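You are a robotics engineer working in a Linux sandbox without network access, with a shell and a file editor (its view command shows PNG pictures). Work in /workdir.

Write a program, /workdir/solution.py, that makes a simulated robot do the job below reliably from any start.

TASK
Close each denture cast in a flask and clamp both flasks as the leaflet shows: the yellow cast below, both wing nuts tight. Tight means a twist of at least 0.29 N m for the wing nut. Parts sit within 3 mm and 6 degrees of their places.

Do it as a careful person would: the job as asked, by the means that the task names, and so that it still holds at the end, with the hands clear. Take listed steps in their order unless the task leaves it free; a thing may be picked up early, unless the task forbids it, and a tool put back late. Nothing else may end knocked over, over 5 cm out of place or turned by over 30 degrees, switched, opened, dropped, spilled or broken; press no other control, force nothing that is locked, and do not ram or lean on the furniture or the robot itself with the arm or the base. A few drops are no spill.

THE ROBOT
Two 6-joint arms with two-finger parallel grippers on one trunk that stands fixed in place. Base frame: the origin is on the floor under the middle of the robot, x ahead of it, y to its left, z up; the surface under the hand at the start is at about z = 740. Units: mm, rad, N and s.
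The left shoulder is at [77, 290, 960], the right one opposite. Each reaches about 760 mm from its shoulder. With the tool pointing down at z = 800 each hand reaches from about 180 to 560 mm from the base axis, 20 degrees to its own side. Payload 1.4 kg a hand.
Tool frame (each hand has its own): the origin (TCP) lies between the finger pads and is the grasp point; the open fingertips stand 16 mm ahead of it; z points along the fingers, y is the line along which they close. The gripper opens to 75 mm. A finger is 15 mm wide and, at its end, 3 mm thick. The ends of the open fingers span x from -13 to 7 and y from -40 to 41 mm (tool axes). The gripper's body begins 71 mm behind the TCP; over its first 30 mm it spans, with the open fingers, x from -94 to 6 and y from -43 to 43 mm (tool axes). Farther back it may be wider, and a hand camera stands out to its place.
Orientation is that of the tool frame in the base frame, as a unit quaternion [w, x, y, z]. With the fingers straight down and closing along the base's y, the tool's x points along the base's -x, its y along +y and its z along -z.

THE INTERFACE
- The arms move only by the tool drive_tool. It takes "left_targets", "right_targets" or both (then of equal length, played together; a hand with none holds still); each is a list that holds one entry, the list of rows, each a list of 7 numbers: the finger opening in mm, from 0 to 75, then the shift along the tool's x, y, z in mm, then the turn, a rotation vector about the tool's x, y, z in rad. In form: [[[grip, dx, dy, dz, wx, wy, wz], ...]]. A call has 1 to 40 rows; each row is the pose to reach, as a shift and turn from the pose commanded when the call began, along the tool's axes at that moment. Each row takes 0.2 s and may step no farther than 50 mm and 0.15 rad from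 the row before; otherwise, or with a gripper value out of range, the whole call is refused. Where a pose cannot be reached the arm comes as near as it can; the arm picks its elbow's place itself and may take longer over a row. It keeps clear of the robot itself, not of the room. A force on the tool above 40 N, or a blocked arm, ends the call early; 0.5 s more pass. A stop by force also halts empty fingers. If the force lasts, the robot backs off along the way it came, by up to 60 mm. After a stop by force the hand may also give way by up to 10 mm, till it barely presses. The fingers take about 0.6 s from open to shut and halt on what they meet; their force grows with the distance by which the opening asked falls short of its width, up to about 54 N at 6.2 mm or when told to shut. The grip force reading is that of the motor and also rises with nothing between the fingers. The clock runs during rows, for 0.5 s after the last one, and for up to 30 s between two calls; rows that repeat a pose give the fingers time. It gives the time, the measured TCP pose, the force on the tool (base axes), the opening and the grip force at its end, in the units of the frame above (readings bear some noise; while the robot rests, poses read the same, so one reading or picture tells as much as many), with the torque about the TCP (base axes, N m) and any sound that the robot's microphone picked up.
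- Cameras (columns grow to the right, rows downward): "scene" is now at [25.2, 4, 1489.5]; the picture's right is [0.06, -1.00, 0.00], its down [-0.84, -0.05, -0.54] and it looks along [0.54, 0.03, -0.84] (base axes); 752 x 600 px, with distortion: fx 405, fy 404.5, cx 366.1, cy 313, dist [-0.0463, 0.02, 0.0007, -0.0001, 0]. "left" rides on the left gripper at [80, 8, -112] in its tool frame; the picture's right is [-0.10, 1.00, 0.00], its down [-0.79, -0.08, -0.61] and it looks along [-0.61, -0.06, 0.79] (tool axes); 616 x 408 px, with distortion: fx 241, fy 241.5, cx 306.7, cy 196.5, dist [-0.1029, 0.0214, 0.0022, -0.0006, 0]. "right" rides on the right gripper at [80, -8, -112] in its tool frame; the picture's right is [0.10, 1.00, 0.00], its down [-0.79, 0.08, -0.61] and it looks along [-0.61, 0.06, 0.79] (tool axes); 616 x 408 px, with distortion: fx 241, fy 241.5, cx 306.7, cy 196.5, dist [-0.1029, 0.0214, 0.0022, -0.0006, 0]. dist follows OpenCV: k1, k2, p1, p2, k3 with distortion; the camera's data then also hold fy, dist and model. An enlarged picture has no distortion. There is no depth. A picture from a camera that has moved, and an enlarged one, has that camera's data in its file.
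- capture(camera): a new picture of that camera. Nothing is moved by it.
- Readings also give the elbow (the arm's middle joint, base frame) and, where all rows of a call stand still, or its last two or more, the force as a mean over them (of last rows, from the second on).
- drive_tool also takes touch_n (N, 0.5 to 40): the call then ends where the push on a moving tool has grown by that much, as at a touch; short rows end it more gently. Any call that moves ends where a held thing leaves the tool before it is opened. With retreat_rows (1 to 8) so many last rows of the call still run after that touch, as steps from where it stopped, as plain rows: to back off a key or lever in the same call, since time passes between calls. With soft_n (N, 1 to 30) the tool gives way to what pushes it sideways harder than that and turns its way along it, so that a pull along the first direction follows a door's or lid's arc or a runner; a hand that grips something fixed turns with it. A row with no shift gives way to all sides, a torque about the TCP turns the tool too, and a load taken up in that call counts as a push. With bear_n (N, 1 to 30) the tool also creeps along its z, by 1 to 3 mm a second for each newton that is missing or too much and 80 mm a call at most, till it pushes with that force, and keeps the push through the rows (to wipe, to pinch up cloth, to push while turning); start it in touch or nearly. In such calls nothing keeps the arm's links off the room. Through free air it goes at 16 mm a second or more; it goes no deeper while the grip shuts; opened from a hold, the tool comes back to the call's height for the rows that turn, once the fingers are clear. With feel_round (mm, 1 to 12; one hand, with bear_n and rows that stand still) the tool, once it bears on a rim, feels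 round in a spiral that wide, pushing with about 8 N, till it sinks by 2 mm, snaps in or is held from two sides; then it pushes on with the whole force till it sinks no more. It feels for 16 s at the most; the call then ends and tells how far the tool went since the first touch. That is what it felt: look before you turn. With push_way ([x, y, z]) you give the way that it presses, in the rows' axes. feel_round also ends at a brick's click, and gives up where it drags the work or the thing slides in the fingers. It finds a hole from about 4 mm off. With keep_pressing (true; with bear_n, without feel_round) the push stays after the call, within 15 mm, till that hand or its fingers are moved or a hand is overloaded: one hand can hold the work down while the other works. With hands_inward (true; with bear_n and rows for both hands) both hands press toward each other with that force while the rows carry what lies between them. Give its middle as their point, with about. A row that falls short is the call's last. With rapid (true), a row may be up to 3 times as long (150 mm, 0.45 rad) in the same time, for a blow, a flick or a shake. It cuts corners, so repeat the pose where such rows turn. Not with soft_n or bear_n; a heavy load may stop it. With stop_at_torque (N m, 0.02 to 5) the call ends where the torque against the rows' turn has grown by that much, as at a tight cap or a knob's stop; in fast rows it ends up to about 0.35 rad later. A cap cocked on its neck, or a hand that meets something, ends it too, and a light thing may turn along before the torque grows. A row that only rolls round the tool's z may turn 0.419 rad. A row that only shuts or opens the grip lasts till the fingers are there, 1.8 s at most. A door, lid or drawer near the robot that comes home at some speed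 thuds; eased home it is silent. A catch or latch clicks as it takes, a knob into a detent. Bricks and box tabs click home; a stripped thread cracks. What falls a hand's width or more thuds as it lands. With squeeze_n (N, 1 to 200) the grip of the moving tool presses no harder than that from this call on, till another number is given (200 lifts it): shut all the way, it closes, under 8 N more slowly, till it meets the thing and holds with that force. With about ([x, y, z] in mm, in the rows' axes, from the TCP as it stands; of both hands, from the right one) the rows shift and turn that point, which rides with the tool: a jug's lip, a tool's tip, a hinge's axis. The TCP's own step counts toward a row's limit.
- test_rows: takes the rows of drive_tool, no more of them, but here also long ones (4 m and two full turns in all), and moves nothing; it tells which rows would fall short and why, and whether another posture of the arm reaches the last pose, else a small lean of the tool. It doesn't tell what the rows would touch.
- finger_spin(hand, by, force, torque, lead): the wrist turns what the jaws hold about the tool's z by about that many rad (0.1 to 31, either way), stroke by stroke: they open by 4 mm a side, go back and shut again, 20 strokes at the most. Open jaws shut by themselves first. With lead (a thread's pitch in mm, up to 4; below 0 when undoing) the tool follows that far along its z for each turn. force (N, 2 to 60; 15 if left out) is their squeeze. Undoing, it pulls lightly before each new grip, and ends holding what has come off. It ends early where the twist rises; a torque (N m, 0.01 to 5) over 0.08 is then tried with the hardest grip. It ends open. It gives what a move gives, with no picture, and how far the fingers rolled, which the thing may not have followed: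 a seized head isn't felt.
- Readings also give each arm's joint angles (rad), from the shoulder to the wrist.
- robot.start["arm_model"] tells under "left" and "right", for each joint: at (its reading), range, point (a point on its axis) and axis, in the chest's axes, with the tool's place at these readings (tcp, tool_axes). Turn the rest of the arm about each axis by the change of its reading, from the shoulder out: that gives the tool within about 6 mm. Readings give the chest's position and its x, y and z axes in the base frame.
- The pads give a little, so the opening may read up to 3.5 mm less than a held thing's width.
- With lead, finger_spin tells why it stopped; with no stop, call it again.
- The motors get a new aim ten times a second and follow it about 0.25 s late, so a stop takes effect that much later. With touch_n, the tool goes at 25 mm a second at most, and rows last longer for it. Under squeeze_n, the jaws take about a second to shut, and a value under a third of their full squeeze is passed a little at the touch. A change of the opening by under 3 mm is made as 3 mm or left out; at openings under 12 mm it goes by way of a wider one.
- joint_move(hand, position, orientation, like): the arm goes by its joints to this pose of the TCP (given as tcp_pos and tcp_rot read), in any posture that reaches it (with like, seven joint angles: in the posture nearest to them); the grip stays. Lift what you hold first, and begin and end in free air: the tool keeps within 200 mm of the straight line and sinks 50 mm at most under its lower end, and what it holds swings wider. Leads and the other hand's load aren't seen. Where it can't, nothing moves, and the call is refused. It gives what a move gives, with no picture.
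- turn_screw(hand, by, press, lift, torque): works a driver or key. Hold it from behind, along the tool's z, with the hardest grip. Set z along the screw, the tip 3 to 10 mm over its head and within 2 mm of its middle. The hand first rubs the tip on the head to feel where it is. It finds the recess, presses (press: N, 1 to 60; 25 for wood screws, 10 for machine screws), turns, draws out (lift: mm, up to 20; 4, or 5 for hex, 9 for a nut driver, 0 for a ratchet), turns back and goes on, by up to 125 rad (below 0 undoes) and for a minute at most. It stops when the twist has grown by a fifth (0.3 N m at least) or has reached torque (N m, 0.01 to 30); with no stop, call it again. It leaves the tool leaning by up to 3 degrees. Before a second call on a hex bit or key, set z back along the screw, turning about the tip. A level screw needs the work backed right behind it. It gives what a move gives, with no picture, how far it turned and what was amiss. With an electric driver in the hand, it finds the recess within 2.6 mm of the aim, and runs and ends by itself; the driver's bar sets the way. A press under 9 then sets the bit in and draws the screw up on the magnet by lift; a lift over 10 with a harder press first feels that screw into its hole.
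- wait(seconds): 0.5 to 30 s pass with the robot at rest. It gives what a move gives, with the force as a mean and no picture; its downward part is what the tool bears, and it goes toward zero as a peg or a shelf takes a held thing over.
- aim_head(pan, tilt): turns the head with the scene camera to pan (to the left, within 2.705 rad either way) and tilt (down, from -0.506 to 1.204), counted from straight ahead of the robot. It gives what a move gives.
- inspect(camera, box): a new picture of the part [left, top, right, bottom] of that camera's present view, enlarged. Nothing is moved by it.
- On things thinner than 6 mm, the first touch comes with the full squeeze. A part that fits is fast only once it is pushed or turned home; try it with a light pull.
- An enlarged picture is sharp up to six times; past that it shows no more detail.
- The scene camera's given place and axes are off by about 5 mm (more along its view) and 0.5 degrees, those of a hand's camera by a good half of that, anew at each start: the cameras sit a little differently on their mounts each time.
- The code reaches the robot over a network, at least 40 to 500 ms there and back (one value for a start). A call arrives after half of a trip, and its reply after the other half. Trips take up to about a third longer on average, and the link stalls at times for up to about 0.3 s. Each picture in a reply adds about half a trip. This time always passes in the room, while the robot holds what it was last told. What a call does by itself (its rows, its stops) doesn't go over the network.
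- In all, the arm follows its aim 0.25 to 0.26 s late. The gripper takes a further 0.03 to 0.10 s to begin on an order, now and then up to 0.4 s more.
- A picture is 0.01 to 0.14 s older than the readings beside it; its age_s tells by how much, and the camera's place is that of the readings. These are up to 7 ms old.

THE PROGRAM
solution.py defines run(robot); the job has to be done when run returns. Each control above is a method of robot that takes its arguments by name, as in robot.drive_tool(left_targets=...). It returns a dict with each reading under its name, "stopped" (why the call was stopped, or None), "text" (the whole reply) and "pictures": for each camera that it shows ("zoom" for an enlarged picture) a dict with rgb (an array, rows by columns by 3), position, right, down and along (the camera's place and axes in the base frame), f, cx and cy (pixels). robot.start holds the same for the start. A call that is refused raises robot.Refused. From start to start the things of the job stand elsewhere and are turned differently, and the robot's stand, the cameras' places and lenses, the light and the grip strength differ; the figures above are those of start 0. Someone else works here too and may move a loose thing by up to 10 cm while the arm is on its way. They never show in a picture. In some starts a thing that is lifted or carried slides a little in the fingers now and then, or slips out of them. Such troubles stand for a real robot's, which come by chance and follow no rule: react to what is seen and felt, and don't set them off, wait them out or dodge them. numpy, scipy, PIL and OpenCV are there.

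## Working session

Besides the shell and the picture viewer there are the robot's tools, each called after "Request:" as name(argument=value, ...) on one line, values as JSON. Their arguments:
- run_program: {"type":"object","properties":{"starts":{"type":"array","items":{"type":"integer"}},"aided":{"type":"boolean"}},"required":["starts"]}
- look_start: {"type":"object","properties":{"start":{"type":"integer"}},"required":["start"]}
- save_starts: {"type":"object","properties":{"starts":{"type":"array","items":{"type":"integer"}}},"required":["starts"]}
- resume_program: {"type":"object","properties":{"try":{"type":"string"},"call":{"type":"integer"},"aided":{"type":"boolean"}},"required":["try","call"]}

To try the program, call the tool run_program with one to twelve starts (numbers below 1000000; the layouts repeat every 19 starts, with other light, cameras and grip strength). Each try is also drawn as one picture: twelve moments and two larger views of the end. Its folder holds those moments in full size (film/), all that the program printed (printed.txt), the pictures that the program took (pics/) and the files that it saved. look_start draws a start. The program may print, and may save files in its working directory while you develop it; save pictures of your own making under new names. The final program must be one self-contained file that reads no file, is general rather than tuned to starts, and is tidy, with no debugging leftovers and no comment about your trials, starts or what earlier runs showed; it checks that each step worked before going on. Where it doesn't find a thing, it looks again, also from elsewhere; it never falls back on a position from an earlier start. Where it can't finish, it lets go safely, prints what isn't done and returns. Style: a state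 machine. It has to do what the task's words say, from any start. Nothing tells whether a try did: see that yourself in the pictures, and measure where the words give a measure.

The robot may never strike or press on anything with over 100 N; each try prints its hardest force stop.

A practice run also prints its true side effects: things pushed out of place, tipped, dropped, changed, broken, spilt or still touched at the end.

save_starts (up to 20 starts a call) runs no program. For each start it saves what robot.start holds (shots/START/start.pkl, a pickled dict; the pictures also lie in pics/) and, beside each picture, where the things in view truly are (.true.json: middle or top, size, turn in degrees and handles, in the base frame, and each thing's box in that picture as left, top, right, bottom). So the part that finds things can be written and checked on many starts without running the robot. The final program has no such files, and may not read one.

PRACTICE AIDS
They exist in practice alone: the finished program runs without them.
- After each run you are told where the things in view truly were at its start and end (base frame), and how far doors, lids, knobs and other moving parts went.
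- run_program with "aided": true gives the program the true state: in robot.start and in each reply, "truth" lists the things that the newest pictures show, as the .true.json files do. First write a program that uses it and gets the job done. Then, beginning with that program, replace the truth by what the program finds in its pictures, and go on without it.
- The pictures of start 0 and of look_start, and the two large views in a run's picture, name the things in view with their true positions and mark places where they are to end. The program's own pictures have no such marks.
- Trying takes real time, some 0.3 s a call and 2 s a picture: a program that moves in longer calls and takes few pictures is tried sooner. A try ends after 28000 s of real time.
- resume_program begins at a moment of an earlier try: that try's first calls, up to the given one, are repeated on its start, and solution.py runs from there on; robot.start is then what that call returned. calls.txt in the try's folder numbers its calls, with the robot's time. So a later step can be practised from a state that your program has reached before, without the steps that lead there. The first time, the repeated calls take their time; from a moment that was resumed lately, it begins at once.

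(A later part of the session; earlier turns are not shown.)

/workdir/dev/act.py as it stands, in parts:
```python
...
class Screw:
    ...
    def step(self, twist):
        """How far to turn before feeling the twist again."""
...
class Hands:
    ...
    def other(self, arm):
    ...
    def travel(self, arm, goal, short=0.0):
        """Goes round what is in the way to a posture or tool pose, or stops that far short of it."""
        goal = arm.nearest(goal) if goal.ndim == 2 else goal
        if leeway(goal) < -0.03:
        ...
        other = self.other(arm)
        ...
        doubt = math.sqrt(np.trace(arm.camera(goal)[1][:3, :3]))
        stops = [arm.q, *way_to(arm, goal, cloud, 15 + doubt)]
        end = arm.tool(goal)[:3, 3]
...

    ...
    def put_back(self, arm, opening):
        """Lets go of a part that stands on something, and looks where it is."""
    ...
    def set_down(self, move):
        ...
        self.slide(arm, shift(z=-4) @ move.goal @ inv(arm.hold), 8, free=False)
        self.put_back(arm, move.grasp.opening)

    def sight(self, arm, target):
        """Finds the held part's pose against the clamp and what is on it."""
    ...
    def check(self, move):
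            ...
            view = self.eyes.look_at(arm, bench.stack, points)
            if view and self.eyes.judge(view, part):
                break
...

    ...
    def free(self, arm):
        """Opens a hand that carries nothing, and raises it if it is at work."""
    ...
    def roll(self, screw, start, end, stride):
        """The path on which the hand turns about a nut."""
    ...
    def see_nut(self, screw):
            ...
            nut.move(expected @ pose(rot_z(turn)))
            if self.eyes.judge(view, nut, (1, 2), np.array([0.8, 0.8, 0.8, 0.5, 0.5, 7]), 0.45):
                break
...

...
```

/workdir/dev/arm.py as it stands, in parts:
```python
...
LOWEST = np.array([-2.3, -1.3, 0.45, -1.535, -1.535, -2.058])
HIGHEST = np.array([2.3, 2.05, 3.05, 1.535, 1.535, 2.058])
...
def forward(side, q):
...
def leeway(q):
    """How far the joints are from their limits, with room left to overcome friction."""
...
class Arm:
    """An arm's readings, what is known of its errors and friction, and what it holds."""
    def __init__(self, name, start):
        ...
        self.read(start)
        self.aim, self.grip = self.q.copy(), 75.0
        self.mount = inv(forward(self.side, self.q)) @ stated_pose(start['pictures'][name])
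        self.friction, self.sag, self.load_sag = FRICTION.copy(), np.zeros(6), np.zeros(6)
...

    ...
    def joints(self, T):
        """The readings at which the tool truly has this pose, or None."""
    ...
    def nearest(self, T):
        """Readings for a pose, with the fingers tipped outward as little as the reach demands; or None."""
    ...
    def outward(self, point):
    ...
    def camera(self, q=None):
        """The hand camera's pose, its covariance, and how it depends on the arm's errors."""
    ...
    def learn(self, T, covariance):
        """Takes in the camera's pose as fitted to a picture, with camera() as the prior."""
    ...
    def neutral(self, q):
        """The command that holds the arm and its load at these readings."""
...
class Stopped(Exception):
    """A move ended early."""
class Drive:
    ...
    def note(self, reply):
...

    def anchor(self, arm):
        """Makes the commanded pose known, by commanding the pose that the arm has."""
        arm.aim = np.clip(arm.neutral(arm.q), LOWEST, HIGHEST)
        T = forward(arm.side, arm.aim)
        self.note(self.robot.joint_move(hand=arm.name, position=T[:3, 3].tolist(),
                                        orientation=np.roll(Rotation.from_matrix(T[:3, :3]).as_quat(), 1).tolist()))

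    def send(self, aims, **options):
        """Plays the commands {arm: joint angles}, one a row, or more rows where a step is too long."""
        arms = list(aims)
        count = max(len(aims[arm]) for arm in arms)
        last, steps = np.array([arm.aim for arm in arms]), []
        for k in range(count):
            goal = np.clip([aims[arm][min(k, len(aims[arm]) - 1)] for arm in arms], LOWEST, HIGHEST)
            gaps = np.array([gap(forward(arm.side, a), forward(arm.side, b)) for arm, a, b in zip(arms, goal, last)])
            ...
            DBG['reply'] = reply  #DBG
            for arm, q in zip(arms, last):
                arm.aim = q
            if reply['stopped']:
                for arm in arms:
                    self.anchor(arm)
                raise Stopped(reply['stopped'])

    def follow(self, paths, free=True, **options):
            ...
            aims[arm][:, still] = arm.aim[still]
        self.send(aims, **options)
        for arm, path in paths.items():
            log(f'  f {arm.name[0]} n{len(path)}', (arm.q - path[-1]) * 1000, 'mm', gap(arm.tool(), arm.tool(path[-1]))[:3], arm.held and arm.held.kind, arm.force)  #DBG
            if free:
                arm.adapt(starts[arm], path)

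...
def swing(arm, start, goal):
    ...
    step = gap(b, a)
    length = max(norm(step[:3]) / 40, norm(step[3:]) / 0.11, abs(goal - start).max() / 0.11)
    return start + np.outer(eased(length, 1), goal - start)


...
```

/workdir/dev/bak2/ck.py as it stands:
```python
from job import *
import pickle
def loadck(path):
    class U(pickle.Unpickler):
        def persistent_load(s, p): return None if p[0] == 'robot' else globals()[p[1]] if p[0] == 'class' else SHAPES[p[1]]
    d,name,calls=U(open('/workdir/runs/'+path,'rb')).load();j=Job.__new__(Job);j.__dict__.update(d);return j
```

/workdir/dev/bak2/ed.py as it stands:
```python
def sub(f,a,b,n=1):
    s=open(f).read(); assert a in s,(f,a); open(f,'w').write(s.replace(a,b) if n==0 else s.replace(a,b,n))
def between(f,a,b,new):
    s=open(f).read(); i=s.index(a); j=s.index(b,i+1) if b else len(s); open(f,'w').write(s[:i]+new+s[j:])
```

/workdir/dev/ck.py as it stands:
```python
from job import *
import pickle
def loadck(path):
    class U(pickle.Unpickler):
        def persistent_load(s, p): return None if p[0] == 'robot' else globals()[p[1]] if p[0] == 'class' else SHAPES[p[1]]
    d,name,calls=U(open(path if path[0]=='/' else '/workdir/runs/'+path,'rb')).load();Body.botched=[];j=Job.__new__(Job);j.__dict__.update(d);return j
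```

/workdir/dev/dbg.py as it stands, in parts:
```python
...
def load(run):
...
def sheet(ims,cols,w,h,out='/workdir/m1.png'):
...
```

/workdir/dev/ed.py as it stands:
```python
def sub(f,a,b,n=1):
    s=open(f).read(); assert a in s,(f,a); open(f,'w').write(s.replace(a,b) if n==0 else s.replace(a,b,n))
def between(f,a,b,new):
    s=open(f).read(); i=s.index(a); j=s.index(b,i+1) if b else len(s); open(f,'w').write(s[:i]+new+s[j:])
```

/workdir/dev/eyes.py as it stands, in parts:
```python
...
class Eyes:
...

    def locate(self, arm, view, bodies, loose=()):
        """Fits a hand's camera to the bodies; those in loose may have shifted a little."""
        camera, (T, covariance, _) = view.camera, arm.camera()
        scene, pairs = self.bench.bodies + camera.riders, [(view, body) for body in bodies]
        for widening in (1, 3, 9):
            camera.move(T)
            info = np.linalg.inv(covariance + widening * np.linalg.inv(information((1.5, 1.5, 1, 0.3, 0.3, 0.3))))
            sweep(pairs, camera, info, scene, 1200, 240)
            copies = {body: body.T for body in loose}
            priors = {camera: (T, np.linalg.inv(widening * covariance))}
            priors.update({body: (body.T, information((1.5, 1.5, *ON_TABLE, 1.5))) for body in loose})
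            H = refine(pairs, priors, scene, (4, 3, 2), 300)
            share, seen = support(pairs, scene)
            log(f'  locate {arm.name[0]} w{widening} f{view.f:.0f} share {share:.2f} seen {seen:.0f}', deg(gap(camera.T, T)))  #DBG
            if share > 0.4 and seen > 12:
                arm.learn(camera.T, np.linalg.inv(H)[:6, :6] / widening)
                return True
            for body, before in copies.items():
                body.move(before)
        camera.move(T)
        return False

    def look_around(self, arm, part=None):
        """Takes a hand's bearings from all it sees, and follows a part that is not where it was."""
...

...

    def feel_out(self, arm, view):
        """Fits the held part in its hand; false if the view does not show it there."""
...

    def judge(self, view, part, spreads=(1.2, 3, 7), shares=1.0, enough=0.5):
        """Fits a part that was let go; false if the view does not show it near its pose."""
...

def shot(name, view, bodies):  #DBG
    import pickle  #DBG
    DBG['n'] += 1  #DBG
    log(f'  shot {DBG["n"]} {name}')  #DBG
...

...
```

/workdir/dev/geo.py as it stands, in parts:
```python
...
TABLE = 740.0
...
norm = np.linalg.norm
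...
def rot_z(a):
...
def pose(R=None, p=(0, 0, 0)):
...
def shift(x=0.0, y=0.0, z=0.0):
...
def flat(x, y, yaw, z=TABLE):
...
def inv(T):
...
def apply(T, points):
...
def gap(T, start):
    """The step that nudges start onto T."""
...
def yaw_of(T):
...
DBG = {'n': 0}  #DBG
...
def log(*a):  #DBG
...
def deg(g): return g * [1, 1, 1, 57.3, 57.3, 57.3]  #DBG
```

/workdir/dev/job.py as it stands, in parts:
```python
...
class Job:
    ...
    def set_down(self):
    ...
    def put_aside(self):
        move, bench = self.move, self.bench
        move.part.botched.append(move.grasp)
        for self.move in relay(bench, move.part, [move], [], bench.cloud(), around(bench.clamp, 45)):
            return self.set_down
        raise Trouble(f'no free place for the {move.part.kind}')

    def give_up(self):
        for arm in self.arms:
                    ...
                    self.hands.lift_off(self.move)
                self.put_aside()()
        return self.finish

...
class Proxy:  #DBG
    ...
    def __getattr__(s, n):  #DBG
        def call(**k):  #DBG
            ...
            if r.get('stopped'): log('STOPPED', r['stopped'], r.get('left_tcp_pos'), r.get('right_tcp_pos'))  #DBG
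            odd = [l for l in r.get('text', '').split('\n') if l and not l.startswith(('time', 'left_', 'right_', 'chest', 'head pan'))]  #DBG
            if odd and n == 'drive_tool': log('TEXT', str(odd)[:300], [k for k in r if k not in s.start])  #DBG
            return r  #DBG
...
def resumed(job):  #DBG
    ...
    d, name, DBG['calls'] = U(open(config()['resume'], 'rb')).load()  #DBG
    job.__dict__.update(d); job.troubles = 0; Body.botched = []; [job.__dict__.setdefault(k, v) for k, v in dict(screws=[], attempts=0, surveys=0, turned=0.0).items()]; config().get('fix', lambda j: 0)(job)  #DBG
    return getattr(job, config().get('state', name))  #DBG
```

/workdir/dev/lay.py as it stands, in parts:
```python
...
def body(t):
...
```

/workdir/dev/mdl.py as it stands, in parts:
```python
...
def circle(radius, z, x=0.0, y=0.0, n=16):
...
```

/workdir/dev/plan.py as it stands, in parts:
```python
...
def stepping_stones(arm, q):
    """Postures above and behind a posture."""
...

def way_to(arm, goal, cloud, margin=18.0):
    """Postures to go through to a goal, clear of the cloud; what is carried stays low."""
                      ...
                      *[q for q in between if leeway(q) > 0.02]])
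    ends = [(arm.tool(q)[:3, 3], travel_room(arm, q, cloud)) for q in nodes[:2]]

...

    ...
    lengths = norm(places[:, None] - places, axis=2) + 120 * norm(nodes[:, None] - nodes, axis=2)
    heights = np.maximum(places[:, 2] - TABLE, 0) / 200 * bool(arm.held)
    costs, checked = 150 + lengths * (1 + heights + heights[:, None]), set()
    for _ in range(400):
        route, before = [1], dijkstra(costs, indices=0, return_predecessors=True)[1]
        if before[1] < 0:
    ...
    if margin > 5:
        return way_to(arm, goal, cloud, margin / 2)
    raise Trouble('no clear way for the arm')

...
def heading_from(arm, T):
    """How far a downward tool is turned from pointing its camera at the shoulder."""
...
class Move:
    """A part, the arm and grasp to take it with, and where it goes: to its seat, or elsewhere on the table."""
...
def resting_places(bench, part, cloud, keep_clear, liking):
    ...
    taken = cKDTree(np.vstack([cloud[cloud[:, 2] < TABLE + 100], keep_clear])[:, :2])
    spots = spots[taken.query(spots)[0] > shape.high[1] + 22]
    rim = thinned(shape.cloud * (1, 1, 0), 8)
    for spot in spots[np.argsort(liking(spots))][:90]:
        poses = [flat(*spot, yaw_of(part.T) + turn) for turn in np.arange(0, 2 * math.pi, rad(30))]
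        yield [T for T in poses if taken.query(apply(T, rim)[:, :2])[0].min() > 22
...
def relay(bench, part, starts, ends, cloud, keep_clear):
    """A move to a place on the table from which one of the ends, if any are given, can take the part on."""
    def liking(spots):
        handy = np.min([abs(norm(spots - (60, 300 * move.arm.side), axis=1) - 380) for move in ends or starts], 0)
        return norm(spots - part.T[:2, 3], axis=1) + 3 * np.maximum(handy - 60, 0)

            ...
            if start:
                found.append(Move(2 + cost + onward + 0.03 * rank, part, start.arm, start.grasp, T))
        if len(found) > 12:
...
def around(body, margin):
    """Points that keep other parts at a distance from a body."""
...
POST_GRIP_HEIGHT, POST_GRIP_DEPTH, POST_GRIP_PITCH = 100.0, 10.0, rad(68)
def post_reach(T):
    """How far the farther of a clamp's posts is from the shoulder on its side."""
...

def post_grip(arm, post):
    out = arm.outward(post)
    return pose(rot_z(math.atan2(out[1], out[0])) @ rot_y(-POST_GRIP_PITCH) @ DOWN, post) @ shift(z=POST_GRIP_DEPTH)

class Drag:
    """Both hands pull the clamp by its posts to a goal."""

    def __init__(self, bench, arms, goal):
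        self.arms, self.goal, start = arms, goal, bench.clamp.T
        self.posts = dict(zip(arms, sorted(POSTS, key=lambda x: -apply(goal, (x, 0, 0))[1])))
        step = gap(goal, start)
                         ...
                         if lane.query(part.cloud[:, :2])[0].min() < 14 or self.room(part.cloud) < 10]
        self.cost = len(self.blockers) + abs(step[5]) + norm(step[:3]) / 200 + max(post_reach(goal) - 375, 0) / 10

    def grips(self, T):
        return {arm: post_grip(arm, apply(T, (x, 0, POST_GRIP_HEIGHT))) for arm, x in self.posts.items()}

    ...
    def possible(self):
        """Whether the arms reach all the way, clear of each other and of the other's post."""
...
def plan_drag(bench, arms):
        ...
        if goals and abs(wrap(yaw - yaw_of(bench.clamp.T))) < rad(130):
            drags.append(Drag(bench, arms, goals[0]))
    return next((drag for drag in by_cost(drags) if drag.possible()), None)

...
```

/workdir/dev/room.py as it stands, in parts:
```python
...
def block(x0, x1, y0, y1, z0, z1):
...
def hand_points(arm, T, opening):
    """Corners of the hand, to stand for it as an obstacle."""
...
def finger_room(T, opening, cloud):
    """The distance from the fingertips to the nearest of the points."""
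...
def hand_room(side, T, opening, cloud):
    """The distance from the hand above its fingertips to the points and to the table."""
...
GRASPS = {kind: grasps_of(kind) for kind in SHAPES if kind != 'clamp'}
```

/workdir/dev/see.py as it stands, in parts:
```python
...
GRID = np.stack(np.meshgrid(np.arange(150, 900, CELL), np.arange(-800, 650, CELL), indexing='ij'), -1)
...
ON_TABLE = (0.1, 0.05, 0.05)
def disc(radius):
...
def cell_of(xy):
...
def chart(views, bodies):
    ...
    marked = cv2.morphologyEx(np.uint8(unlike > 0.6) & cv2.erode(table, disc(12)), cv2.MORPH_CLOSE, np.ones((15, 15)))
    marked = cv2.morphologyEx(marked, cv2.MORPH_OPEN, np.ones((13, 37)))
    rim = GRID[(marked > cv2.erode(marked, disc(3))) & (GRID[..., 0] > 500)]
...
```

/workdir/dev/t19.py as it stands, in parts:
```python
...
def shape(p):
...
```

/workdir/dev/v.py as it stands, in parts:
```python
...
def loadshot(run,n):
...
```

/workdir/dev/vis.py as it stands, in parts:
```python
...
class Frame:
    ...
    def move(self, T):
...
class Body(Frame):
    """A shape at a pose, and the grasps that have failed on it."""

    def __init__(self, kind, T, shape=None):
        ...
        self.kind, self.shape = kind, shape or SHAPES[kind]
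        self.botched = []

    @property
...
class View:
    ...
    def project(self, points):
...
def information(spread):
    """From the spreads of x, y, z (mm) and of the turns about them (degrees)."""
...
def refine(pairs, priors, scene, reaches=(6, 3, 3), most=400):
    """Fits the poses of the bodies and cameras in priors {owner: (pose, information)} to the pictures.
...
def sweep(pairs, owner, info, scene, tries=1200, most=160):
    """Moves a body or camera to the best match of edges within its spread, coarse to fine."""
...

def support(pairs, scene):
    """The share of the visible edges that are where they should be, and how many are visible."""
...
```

```bash
cd /workdir/dev; cat > t31.py <<'P'
from ck import *
from v import loadshot
from dbg import draw,sheet
job=loadck('033_start43/ck440_choose.pkl');b=job.bench
ims=[]
import re
ns=[int(l.split()[3]) for l in open('/workdir/runs/033_start43/log.txt') if ' shot ' in l and 'survey' in l]
for n in ns[1:3]:
    v,B,_=loadshot('033_start43',n);im=np.ascontiguousarray(v.rgb.astype(np.uint8))
    for p in v.project(b.tall[b.tall[:,2]<TABLE+5]): cv2.circle(im,(int(p[0]),int(p[1])),3,(255,0,255),-1)
    for x in range(600,900,50):
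        for y in range(-100,300,50): p=v.project(np.array([x,y,TABLE]));cv2.circle(im,(int(p[0]),int(p[1])),2,(0,0,255),-1)
    ims.append(im)
sheet(ims,2,640,460)
P
python3 t31.py; python3 -c "
import json;d=json.load(open('/workdir/shots/5/pics/000_scene.true.json'));print([t for t in (d['things'] if isinstance(d,dict) else d) if 'leaf' in t['name']])"
```

```text
[]
```

View /workdir/m1.png

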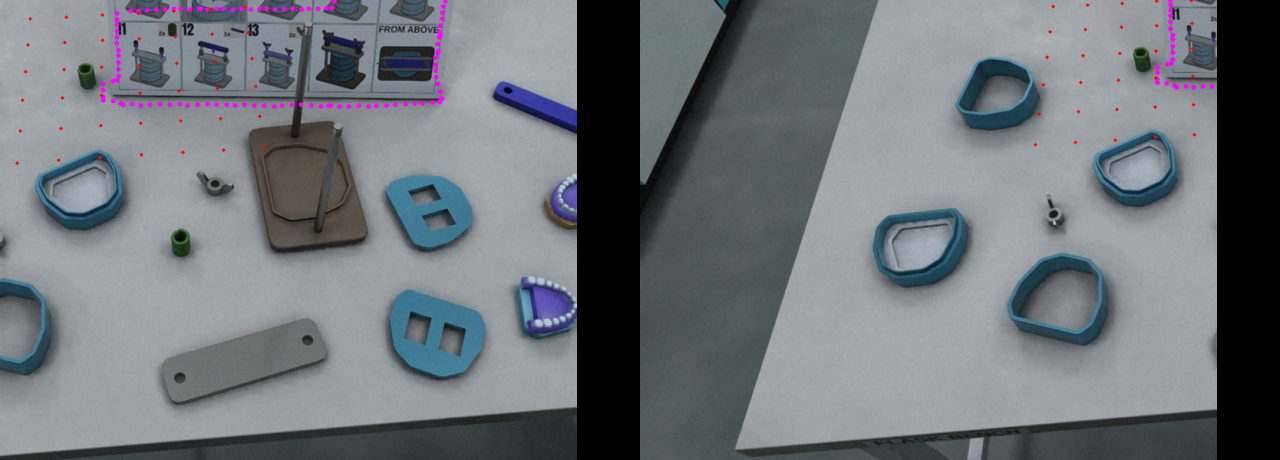

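```bash
cd /workdir/dev; cat > t30.py <<'P'
from ck import *
job=loadck('/workdir/runs/033_start43/ck440_choose.pkl');b,arms=job.bench,job.arms
p=[p for p in b.loose if p.kind=='spring'][0];arm=arms[0]
cloud=b.cloud(p)
rows=[]
for g in GRASPS['spring']:
    T=p.T@g.T;q=arm.joints(T);q2=arm.joints(shift(z=45)@T)
    if leeway(q)>0: rows.append((round(math.degrees(g.pitch)),round(math.degrees(heading_from(arm,T))),round(leeway(q),2),round(leeway(q2),2),round(finger_room(T,g.opening,cloud)),round(hand_room(1,T,g.opening,cloud)),round(hand_room(1,shift(z=45)@T,g.opening,cloud)),round(hand_room(1,T,g.opening,cloud-(0,20,0))),round(g.depth)))
for r in rows: print(r)
P
python3 t30.py; cat t17.py; cat t13.py
```

```text
(50, -14, 0.19, 0.16, -1, 0, 5, 9, 11)
(50, 1, 0.26, 0.24, -3, -3, 3, 3, 11)
(50, 16, 0.14, 0.1, 1, -6, -3, -4, 11)
(55, -29, 0.19, 0.18, 0, 6, 11, 8, 11)
(55, -14, 0.43, 0.42, -1, 1, 7, 8, 11)
(55, 1, 0.48, 0.47, -3, 1, 5, 8, 11)
(55, 16, 0.39, 0.38, 1, -4, 0, 2, 11)
(55, 32, 0.07, 0.04, 1, -8, -5, -7, 11)
(50, -14, 0.19, 0.15, -2, 0, 6, 11, 18)
(50, 1, 0.26, 0.23, -1, -1, 3, 3, 18)
(50, 16, 0.14, 0.09, 1, -6, -3, -4, 18)
(55, -29, 0.19, 0.17, 0, 8, 13, 15, 18)
(55, -14, 0.43, 0.41, -2, 2, 8, 15, 18)
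(55, 1, 0.48, 0.47, -2, 1, 6, 8, 18)
(55, 16, 0.39, 0.38, 1, -4, 1, 1, 18)
(55, 32, 0.07, 0.03, 1, -7, -4, -5, 18)
(58, -29, 0.33, 0.32, 0, 7, 15, 7, 18)
(58, -14, 0.53, 0.52, -1, 4, 10, 7, 18)
(58, 1, 0.57, 0.57, -2, 1, 6, 7, 18)
(58, 16, 0.49, 0.49, 1, -1, 3, 5, 18)
(58, 32, 0.23, 0.22, 1, -6, -3, -3, 18)
from plan import *
import pickle,time,sys
C=pickle.load(open('cache.pkl','rb'))
import plan
W=plan.way_to;M=[18]
def w2(a,g,c,m=18.):
    M[0]=m;return W(a,g,c,m)
plan.way_to=way_to=w2
def trav(arm,T,b,*wo):
    q=T if T.shape==(6,) else arm.joints(T)
    try: w=way_to(arm,q,b.cloud(*wo));n=len(w) if M[0]>17 else f'X{M[0]:.0f}'
    except Trouble: n='X'
    arm.q=q;return str(n)
def do(m,b,arms):
    a=m.arm;s=''
    for o in arms:
        if o is not a and norm(o.q-PARKED[o.side])>.1: s+='p'+trav(o,PARKED[o.side],b)
    a.grip=a.opening=m.grasp.opening
    s+=trav(a,shift(z=45)@m.part.T@m.grasp.T,b)
    b.loose.remove(m.part);a.held=m.part;a.hold=inv(m.grasp.T);a.grip=0;a.opening=m.grasp.width
    up=STEPS[len(b.clamp.riders)][2]+15 if m.to_seat else 45
    s+=trav(a,shift(z=up)@m.goal@m.grasp.T,b)
    m.part.move(m.goal);(b.clamp.riders if m.to_seat else b.loose).append(m.part);a.held=None;a.grip=a.opening=m.grasp.width+9
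    return f"{m.part.kind[:3]}{'' if m.to_seat else '~'}{a.name[0].upper()}{m.cost:.1f}p{math.degrees(m.grasp.pitch):.0f}"+('['+s+']' if 'X' in s else '')
for s in map(int,sys.argv[1:]):
    t=time.time();F,fr,ob,st=C[s];b=Bench();b.add([Body(k,T) for k,T in F]);b.free,b.tall=fr,ob
    arms=[Arm(n,st) for n in('left','right')]
    for a in arms: a.q=PARKED[a.side]
    out=[]
    for it in range(9):
        d=plan_drag(b,arms)
        if not d: out.append('NODRAG');break
        if not d.blockers: break
        m=clearing_move(b,arms,d)
        if not m: out.append('NOCLEAR '+str([p.kind for p in d.blockers]));break
        out.append(do(m,b,arms))
    if d:
        b.clamp.move(d.goal);out.append(f'| {d.goal[0,3]:.0f},{d.goal[1,3]:.0f},{math.degrees(yaw_of(d.goal)):.0f} r{post_reach(d.goal):.0f} |')
        for it in range(22):
            if len(b.clamp.riders)==14: break
            m=next_move(b,arms)
            if not m:
                k=STEPS[len(b.clamp.riders)][0];p=[p for p in b.loose if p.kind==k][0];r=plan_rake(b,arms,p)
                if r: out.append(f'RAKE{r.arm.name[0]} p{math.degrees(r.pitch):.0f} l{r.length:.0f} a{r.way@p.T[:3,0]:.2f}');p.move(shift(*-r.length*r.way)@p.T);continue
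                k=STEPS[len(b.clamp.riders)][0];out.append('NONE:'+k);p=[p for p in b.loose if p.kind==k][0];b.loose.remove(p);p.move(seats(b)[0]);b.clamp.riders.append(p);continue
            out.append(do(m,b,arms))
    print(s,f'{time.time()-t:.0f}s',' '.join(out),flush=True)
from see import *
from dbg import *
from lay import body as tb,K
import glob,time,sys
R=sorted(glob.glob('/workdir/runs/01[34]_start*'),key=lambda s:int(s.split('start')[1]))
ALL=['clamp','bottom','bottom','ring','ring','lid','lid','yellow cast','blue cast','plate','yoke','spring','spring','nut','nut']
ims=[]
for r in R[int(sys.argv[1]):int(sys.argv[2])]:
    out,truth,qs,st=pickle.load(open(r+'/log.pkl','rb'))
    truth=[tb(t) for t in truth if t['name'] in K]
    c=Frame(stated_pose(out[0]));V=[View(p,c) for p in out[1:4]]
    t=time.time();F=search(V,ALL,[]);tidy_up(V,F);fr,ob=chart(V,F);t=time.time()-t;D=[]
    bad=[];E=[]
    for b in truth:
        m=[f for f in F if f.kind==b.kind and norm(f.middle-b.middle)<25]
        if not m: bad.append(('miss',b.kind,b.middle[:2].round().tolist(),[(f.kind,round(s,2)) for s,f in search.fits if f and norm(f.middle-b.middle)<40]));continue
        dy=math.degrees(wrap(yaw_of(m[0].T)-yaw_of(b.T),PERIOD.get(b.kind,2*math.pi)))
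        D.append(m[0].middle-b.middle)
        if abs(dy)>6: bad.append(('yaw',b.kind,round(dy)))
        rv=max([s for s,f in search.fits if f and f is not m[0] and (norm(f.middle-b.middle)<25 and f.kind!=b.kind or f.kind==b.kind and not any(o.kind==b.kind and norm(f.middle-o.middle)<25 for o in truth))],default=0)
        E.append(f'{b.kind[:3]}{m[0].share*100:.0f}/{rv*100:.0f}')
    print(r[-2:],round(t,1),' '.join(E),bad,np.mean(D,0).round(1)[:2],np.std(D,0).round(1)[:2],flush=True)
    a=from_above(V);a[fr<1]*=.5;a[cell_of(ob[ob[:,2]<745])]=(1.2,0,0);ims.append((np.nan_to_num(a)[::-1,::-1,::-1]*200).clip(0,255).astype(np.uint8))
sheet(ims,4,440,228,'/workdir/m%d.png'%(1+(int(sys.argv[1])>0)))
```

```bash
cd /workdir; python3 - <<'P'
import json,glob
for f in sorted(glob.glob('shots/*/pics/*scene.true.json')):
    d=json.load(open(f));d=d['things'] if isinstance(d,dict) else d
    for t in d:
        if 'leaf' in t['name']: print(f,t)
P
cat dev/cache.py; ls runs | grep "01[34]_" | tr '\n' ' '
```

```text
shots/16/pics/000_scene.true.json {'name': 'leaflet', 'centre': [729.0, -137.0, 873.0], 'size': [420.0, 193.0, 265.0], 'yaw': -89.0, 'tilt': 0, 'foot_top_z': [740.0, 1005.0], 'box': [236, 80, 447, 252]}
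shots/3/pics/000_scene.true.json {'name': 'leaflet', 'centre': [696.0, -134.0, 873.0], 'size': [420.0, 193.0, 265.0], 'yaw': -93.0, 'tilt': 0, 'foot_top_z': [740.0, 1005.0], 'box': [330, 137, 501, 254]}
from eyes import *
import glob,pickle
C={}
for r in sorted(glob.glob('/workdir/runs/01[34]_start*')):
    out,truth,qs,st=pickle.load(open(r+'/log.pkl','rb'));b=Bench()
    c=Frame(stated_pose(out[0]));V=[View(p,c) for p in out[1:4]]
    F=search(V,b.missing(),[]);tidy_up(V,F);fr,ob=chart(V,F)
    for p in st['pictures'].values(): p['rgb']=p['rgb'][:1,:1]
    C[int(r[-2:])%19]=([(f.kind,f.T) for f in F],fr.astype(np.float32),ob,st)
pickle.dump(C,open('cache.pkl','wb'))
013_start19 013_start20 013_start21 013_start22 013_start23 013_start24 013_start25 013_start26 013_start27 013_start28 014_start29 014_start30 014_start31 014_start32 014_start33 014_start34 014_start35 014_start36 014_start37 
```

```bash
cd /workdir/dev; mkdir -p bak3; cp *.py bak3/; python3 - <<'P'
from ed import *
# ---- A: best-of fits
sub('vis.py', '''def support(pairs, scene):''', '''def best_of(fits, owners, good, enough):
    """Goes through ever wider fits (share, result) till one is good.

    Leaves the owners at the best fit and returns its result; None, with the owners put back, if it isn't enough.
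    """
    def restore(poses):
        for owner, T in zip(owners, poses):
            owner.move(T)

    before = [owner.T for owner in owners]
    best = (enough, before, None)
    for rank, (share, result) in enumerate(fits):
        if share - 0.04 * rank > best[0]:
            best = (share - 0.04 * rank, [owner.T for owner in owners], result)
        if share > good:
            break
        restore(before)
    restore(best[1])
    return best[2]


def support(pairs, scene):''')
between('eyes.py', '    def locate(self', '    def look_around', '''    def locate(self, arm, view, bodies, loose=()):
        """Fits a hand's camera to the bodies; those in loose may have shifted a little."""
        camera, (T, covariance, _) = view.camera, arm.camera()
        scene, pairs = self.bench.bodies + camera.riders, [(view, body) for body in bodies]

        def fit(widening):
            info = np.linalg.inv(covariance + widening * np.linalg.inv(information((1.5, 1.5, 1, 0.3, 0.3, 0.3))))
            sweep(pairs, camera, info, scene, 1200, 240)
            priors = {camera: (T, np.linalg.inv(widening * covariance))}
            priors.update({body: (body.T, information((1.5, 1.5, *ON_TABLE, 1.5))) for body in loose})
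            H = refine(pairs, priors, scene, (4, 3, 2), 300)
            share, seen = support(pairs, scene)
            log(f'  locate {arm.name[0]} w{widening} f{view.f:.0f} share {share:.2f} seen {seen:.0f}', deg(gap(camera.T, T)))  #DBG
            return share * (seen > 12), np.linalg.inv(H)[:6, :6] / widening

        remaining = best_of(map(fit, (1, 3, 9)), [camera, *loose], 0.42, 0.28) if bodies else None
        if remaining is not None:
            arm.learn(camera.T, remaining)
        return remaining is not None

''')
between('eyes.py', '    def feel_out(self', '\n\ndef shot(', '''    def fit_part(self, view, part, info, spreads, good, enough):
        """Fits a part within ever wider spreads of its pose; false if the view does not show it there."""
        scene, pairs, before = self.bench.bodies + view.camera.riders, [(view, part)], part.T

        def fit(spread):
            sweep(pairs, part, info / spread ** 2, scene)
            refine(pairs, {part: (before, info / spread ** 2)}, scene, (4, 3, 2))
            share, seen = support(pairs, scene)
            log(f'  {"held" if part in view.camera.riders else "judge"} s{spread} share {share:.2f} seen {seen:.0f}', deg(gap(part.T, before)))  #DBG
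            return share, True

        found = best_of(map(fit, spreads), [part], good, enough)
        shot('fit' if found else 'unfit', view, scene)  #DBG
        return bool(found)

    def feel_out(self, arm, view):
        """Fits the held part in its hand; false if the view does not show it there."""
        part, tool = arm.held, view.T @ inv(arm.mount)
        lever = np.cross(np.eye(3), tool[:3, 3] - part.T[:3, 3]).T
        at_tool = np.kron(np.eye(2), tool[:3, :3].T) @ np.block([[np.eye(3), lever], [np.zeros((3, 3)), np.eye(3)]])
        part.move(tool @ arm.hold)
        info = at_tool.T @ information((1.5, 0.7, 1.5, 1.2, 2, 1.2)) @ at_tool
        found = self.fit_part(view, part, info, (1, 2.5, 5), 0.42 if part.kind == 'spring' else 0.55, 0.34)
        arm.hold = inv(tool) @ part.T
        return found
''')
sub('act.py', "if view and self.eyes.judge(view, part):", "if (view and self.eyes.fit_part(view, part, information(np.ones(6)), (1.2, 3, 7), 0.52, 0.38)\n                    and (part.T[2, 3] > seat[2, 3] - 6 or part.kind in ('spring', 'nut'))):")
sub('act.py', "if self.eyes.judge(view, nut, (1, 2), np.array([0.8, 0.8, 0.8, 0.5, 0.5, 7]), 0.45):", "if self.eyes.fit_part(view, nut, information((0.8, 0.8, 0.8, 0.5, 0.5, 7)), (1, 2), 0.5, 0.44):")
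# ---- B: desync
between('arm.py', '    def anchor(self', '    def send(', '''    def anchor(self, arm):
        """Makes the commanded pose known, by commanding the pose that the arm has."""
        arm.aim = np.clip(arm.neutral(arm.q), LOWEST, HIGHEST)
        T = forward(arm.side, arm.aim)
        try:
            self.note(self.robot.joint_move(hand=arm.name, position=T[:3, 3].tolist(),
                                            orientation=np.roll(Rotation.from_matrix(T[:3, :3]).as_quat(), 1).tolist()))
            arm.adrift = False
        except self.robot.Refused:
            log('ANCHOR REFUSED')  #DBG
            arm.adrift = True

''')
sub('arm.py', "        self.aim, self.grip = self.q.copy(), 75.0\n", "        self.aim, self.adrift, self.grip = self.q.copy(), True, 75.0\n")
sub('arm.py', '''        """Plays the commands {arm: joint angles}, one a row, or more rows where a step is too long."""
        arms = list(aims)
''', '''        """Plays the commands {arm: joint angles}, one a row, or more rows where a step is too long.

        Returns whether the robot took them all as they were.
        """
        arms = list(aims)
''')
sub('arm.py', '''            for arm, q in zip(arms, last):
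                arm.aim = q
            if reply['stopped']:
                for arm in arms:
                    self.anchor(arm)
                raise Stopped(reply['stopped'])
''', '''            short = 'out of reach' in reply['text']
            for arm, q in zip(arms, last):
                arm.aim = q
                if reply['stopped'] or short or arm.adrift:
                    self.anchor(arm)
            if reply['stopped'] or short and steps:
                raise Stopped(reply['stopped'] or 'the arm fell short')
        return not short
''')
sub('arm.py', "        self.send(aims, **options)\n        for arm, path", "        as_planned = self.send(aims, **options)\n        for arm, path")
sub('arm.py', "            if free:\n                arm.adapt", "            if free and as_planned:\n                arm.adapt")
sub('job.py', "if l and not l.startswith(", "if l and 'joints allow' not in l and not l.startswith(")
sub('job.py', "log('TEXT', str(odd)[:300], [k for k in r if k not in s.start])", "log('TEXT', str(odd)[:200])")
sub('job.py', "Body.botched = [];", "Body.botched = []; Body.places = []; Arm.adrift = False;")
sub('ck.py', "Body.botched=[];", "Body.botched=[];Body.places=[];Arm.adrift=False;")
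# ---- C: relay loop
sub('vis.py', '"""A shape at a pose, and the grasps that have failed on it."""', '"""A shape at a pose, the grasps that have failed on it there, and where it has been set down before."""')
sub('vis.py', "        self.botched = []\n", "        self.botched, self.places = [], []\n")
sub('act.py', """        self.put_back(arm, move.grasp.opening)

    def sight""", """        move.part.botched, move.part.places = [], move.part.places + [move.goal]
        self.put_back(arm, move.grasp.opening)

    def sight""")
sub('job.py', """        move.part.botched.append(move.grasp)
        for self.move in relay(bench, move.part, [move], [], bench.cloud(), around(bench.clamp, 45)):
            return self.set_down
""", """        for self.move in relay(bench, move.part, [move], [], bench.cloud(), around(bench.clamp, 45)):
            self.hands.set_down(self.move)
            move.part.botched.append(move.grasp)
            return self.survey
""")
sub('job.py', "                self.put_aside()()\n", "                self.put_aside()\n")
sub('plan.py', """    spots = spots[taken.query(spots)[0] > shape.high[1] + 22]
""", """    spots = spots[taken.query(spots)[0] > shape.high[1] + 22]
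    for T in part.places[-3:]:
        spots = spots[norm(spots - T[:2, 3], axis=1) > 10]
""")
sub('plan.py', "        return norm(spots - part.T[:2, 3], axis=1) + 3 * np.maximum(handy - 60, 0)",
"        return norm(spots - part.T[:2, 3], axis=1) + 3 * np.maximum(handy - 60, 0) + 4 * np.maximum(95.0 - bench.free[cell_of(spots)], 0)")
sub('plan.py', "found.append(Move(2 + cost + onward + 0.03 * rank,", "found.append(Move(2 + len(part.places) + cost + onward + 0.03 * rank,")
P
grep -n "judge" *.py | grep -v "^t\|^e[0-9]\|^x"
```

```text
eyes.py:191:            log(f'  {"held" if part in view.camera.riders else "judge"} s{spread} share {share:.2f} seen {seen:.0f}', deg(gap(part.T, before)))  #DBG
```

```bash
cd /workdir/dev; python3 - <<'P'
from ed import *
between('plan.py', 'def way_to(', '    ends = [(arm.tool(q)', '''def low_stones(arm, goal, chance):
    """Postures round about the way to a goal that keep the load near the table, and others right above them."""
    for share in np.clip(chance.uniform(-0.3, 1.5, 130), 0, 1):
        T = arm.tool(arm.q + share * (goal - arm.q))
        place = T[:3, 3] + chance.normal(0, (75, 75, 0))
        turn = np.cross(arm.outward(T[:3, 3]), arm.outward(place))[2] + chance.normal(0, 0.25)
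        T = pose(rot_z(turn) @ T[:3, :3], place)
        height = apply(T @ arm.hold, arm.held.shape.hull.corners)[:, 2].min() - TABLE
        for drop in [height - chance.choice((28, 28, 60))] + [0] * int(share in (0, 1) and height > 70):
            stone = arm.nearest(shift(z=-drop) @ T)
            if leeway(stone) > 0.02:
                yield stone


def peril(bench, part, starts):
    """For the straight lines between the starts, how badly the part would land if it slipped on its way."""
    tops = np.zeros(GRID.shape[:2], np.float32)
    cloud = bench.cloud()
    np.maximum.at(tops, cell_of(cloud[cloud[:, 0] > 200]), cloud[cloud[:, 0] > 200, 2] - TABLE)
    tops = cv2.dilate(tops, disc(part.shape.high[1] + 8))
    shares = np.linspace(0.05, 0.95, 8)[:, None]
    points = (starts[:, None, None] * (1 - shares) + starts[:, None] * shares).reshape(-1, 3)
    height, below = np.maximum(points[:, 2] - TABLE, 0), tops[cell_of(points)]
    near_edge = np.clip(50 + 0.25 * height - bench.free[cell_of(points)], 0, None) / 12
    return (height / 70 + near_edge + 1.0 * (below > 0) + 12 * (below > height + 5)).reshape(len(starts), len(starts), -1).mean(2)


def way_to(arm, goal, bench, cloud, margin=18.0):
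    """Postures to go through to a goal, clear of the cloud; what is carried stays low and over the table."""
    chance = np.random.default_rng(int(margin))
    between = arm.q + chance.uniform(0, 1, (80, 1)) * (goal - arm.q)
    between += chance.normal((0, -0.25, 0, 0.2, 0, 0), (0.25, 0.25, 0.3, 0.25, 0.1, 0.4), (80, 6))
    nodes = np.array([arm.q, goal, *stepping_stones(arm, arm.q), *stepping_stones(arm, goal),
                      *[q for q in between if leeway(q) > 0.02], *(low_stones(arm, goal, chance) if arm.held else ())])
''')
sub('plan.py', """    heights = np.maximum(places[:, 2] - TABLE, 0) / 200 * bool(arm.held)
    costs, checked = 150 + lengths * (1 + heights + heights[:, None]), set()
    for _ in range(400):
""", """    costs, checked = 150 + lengths, set()
    if arm.held:
        feet = np.array([apply(arm.tool(q) @ arm.hold, arm.held.shape.middle * (1, 1, 0)) for q in nodes])
        costs += 1.5 * (norm(feet[:, None] - feet, axis=2) + 40) * peril(bench, arm.held, feet)
    for _ in range(700):
""")
sub('plan.py', "return way_to(arm, goal, cloud, margin / 2)", "return way_to(arm, goal, bench, cloud, margin / 2)")
sub('act.py', "way_to(arm, goal, cloud, 15 + doubt)", "way_to(arm, goal, self.bench, cloud, 15 + doubt)")
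sub('arm.py', "length = max(norm(step[:3]) / 40,", "length = max(norm(step[:3]) / (28 if arm.held else 40),")
# ---- E: splay
sub('plan.py', """def post_grip(arm, post):
    out = arm.outward(post)
    return pose(rot_z(math.atan2(out[1], out[0])) @""", """def post_grip(arm, post, splay):
    out = arm.outward(post)
    return pose(rot_z(math.atan2(out[1], out[0]) - arm.side * splay) @""")
sub('plan.py', '''    """Both hands pull the clamp by its posts to a goal."""

    def __init__(self, bench, arms, goal):
        self.arms, self.goal, start = arms, goal, bench.clamp.T
''', '''    """Both hands pull the clamp by its posts to a goal; they are splayed while one post is behind the other."""

    def __init__(self, bench, arms, goal, splay):
        self.arms, self.goal, self.splay, start = arms, goal, splay, bench.clamp.T
''')
sub('plan.py', "        self.cost = len(self.blockers) + abs(step[5]) + norm(step[:3]) / 200 + max(post_reach(goal) - 375, 0) / 10\n",
"""        self.apart = min(hand_room(arm.side, grips[arm], 50, hand_points(other, grips[other], 50))
                         for grips in map(self.grips, self.poses) for arm, other in (arms, arms[::-1]))
        self.cost = (len(self.blockers) + abs(step[5]) + splay + norm(step[:3]) / 200
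                     + max(post_reach(goal) - 375, 0) / 10 + max(38 - self.apart, 0) / 6)
""")
sub('plan.py', "{arm: post_grip(arm, apply(T, (x, 0, POST_GRIP_HEIGHT))) for arm, x in self.posts.items()}", "{arm: post_grip(arm, apply(T, (x, 0, POST_GRIP_HEIGHT)), self.splay * abs(T[0, 0]))\n                for arm, x in self.posts.items()}")
sub('plan.py', "            drags.append(Drag(bench, arms, goals[0]))\n", "            splays = (0, 0.2, 0.4) if abs(bench.clamp.T[0, 0]) > 0.6 else (0,)\n            drags += [Drag(bench, arms, goals[0], splay) for splay in splays]\n")
# ---- F
sub('see.py', "marked = cv2.morphologyEx(marked, cv2.MORPH_OPEN, np.ones((13, 37)))", "marked = cv2.erode(cv2.morphologyEx(marked, cv2.MORPH_OPEN, np.ones((25, 37))), disc(3))")
P
cat > t30.py <<'P'
from ck import *
import glob,time
for s in [42,43,51]:
    f=glob.glob(f'/workdir/runs/033_start{s}/ck8_choose.pkl')[0]
    job=loadck(f);b,arms=job.bench,job.arms;t=time.time()
    d=plan_drag(b,arms);print(s,time.time()-t,d.goal[:2,3],yaw_of(d.goal),d.splay,d.apart,d.cost,len(d.blockers))
    for yaw in (-math.pi/2,math.pi/2):
      for sp in (0,.2,.4):
        d=Drag(b,arms,flat(*d.goal[:2,3],yaw),sp);print('  ',round(yaw,1),sp,round(d.apart),d.possible(),round(d.cost,1))
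P
python3 t30.py; python3 t13.py 0 10 > o1.txt & python3 t13.py 10 19 > o2.txt; wait; cut -c1-250 o1.txt o2.txt | awk '{print $1, $(NF-5),$(NF-4),$(NF-3),$(NF-2),$(NF-1),$NF}' | head -3
```

```text
42 1.408881425857544 [345.0 -20.0] 1.5707963267948966 0.2 45.11441000829677 6.0839114832535 3
   -1.6 0 -17 False 15.5
   -1.6 0.2 4 False 12.3
   -1.6 0.4 3 False 12.6
   1.6 0 36 True 6.2
   1.6 0.2 45 True 6.1
   1.6 0.4 45 True 6.3
43 1.5366652011871338 [345.0   0.0] 1.5707963267948966 0.2 37.3615169339314 6.0116832499388275 3
   -1.6 0 4 False 11.4
   -1.6 0.2 7 False 11.3
   -1.6 0.4 15 True 10.1
   1.6 0 23 True 8.2
   1.6 0.2 37 True 6.0
   1.6 0.4 45 True 6.1
51 1.3121485710144043 [360.0   0.0] -1.5707963267948966 0.4 29.687430575553385 8.689977817149973 4
   -1.6 0 19 True 10.0
   -1.6 0.2 23 True 9.7
   -1.6 0.4 30 True 8.7
   1.6 0 15 True 11.1
   1.6 0.2 21 True 10.2
   1.6 0.4 27 True 9.5
19 nut71/32 [] [-7.2 -2.2] [0.5 0.6]
20 nut70/26 [] [-3.0 -0.6] [1.3 0.5]
21 nut70/36 [] [0.3 2.6] [2.1 0.8]
```

View /workdir/m1.png

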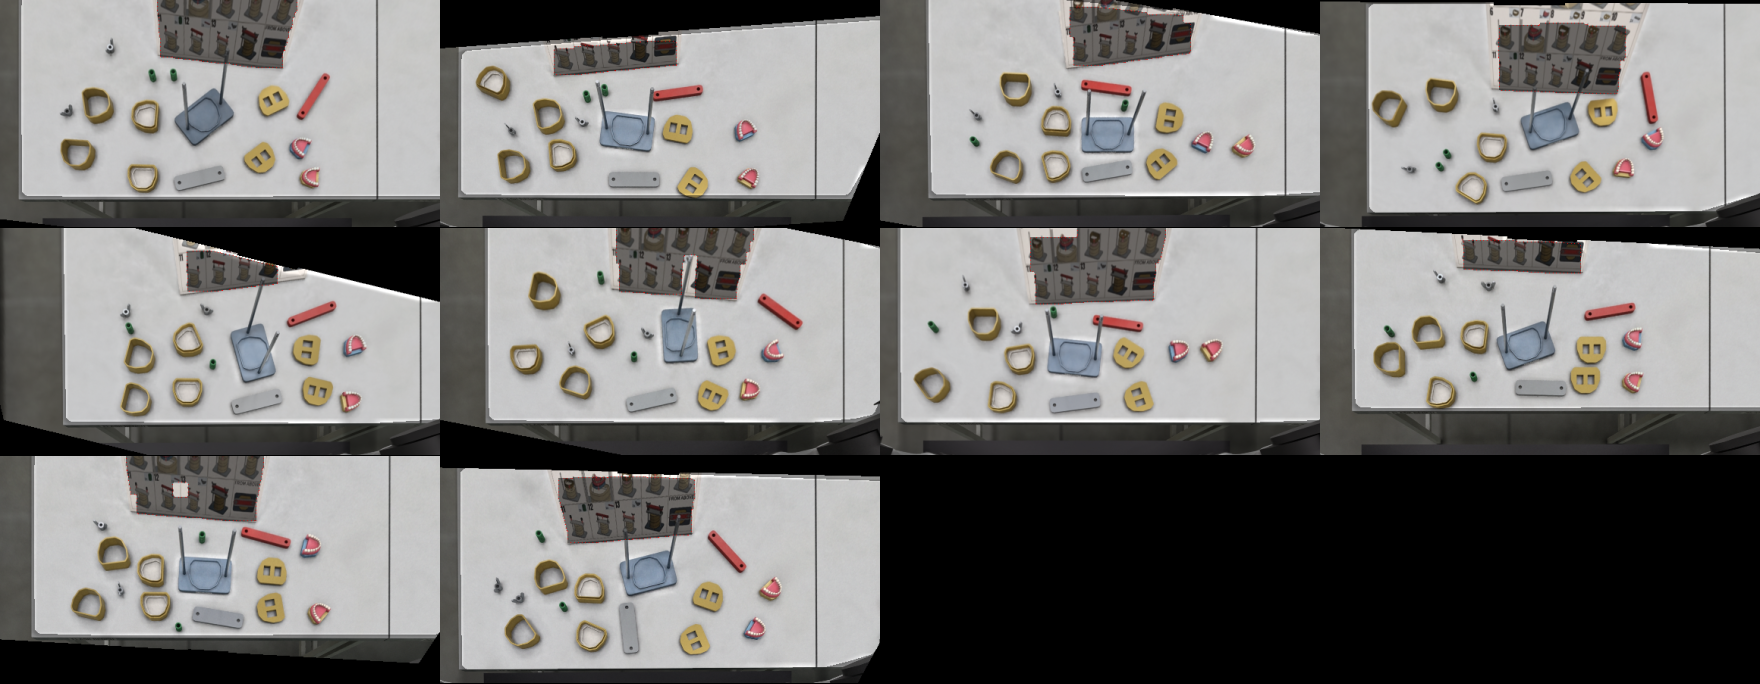

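```bash
cd /workdir/dev; python3 - <<'P'
from ed import *
between('see.py', "    marked = cv2.morphologyEx(np.uint8(unlike > 0.6)", "    rim = GRID[", """    inner = cv2.erode(table, disc(12)) & cv2.erode(np.uint8(np.isfinite(unlike)), disc(10))
    marked = cv2.morphologyEx(np.uint8(unlike > 0.6) & inner, cv2.MORPH_CLOSE, np.ones((15, 15)))
    marked = cv2.morphologyEx(marked, cv2.MORPH_OPEN, np.ones((9, 25)))
    labels, count = ndimage.label(cv2.dilate(marked, disc(45)))
    for label in range(1, count + 1):
        cv2.fillConvexPoly(marked, cv2.convexHull(cv2.findNonZero(marked & (labels == label))), 1)
""")
P
python3 t13.py 0 10 > o1.txt & python3 t13.py 10 19 > o2.txt; wait; python3 -c "
import cv2,numpy as np
a,b=cv2.imread('/workdir/m1.png'),cv2.imread('/workdir/m2.png');cv2.imwrite('/workdir/m1.png',cv2.resize(np.vstack([a,b]),None,fx=.85,fy=.85,interpolation=cv2.INTER_AREA))"
```

```text
(no output)
```

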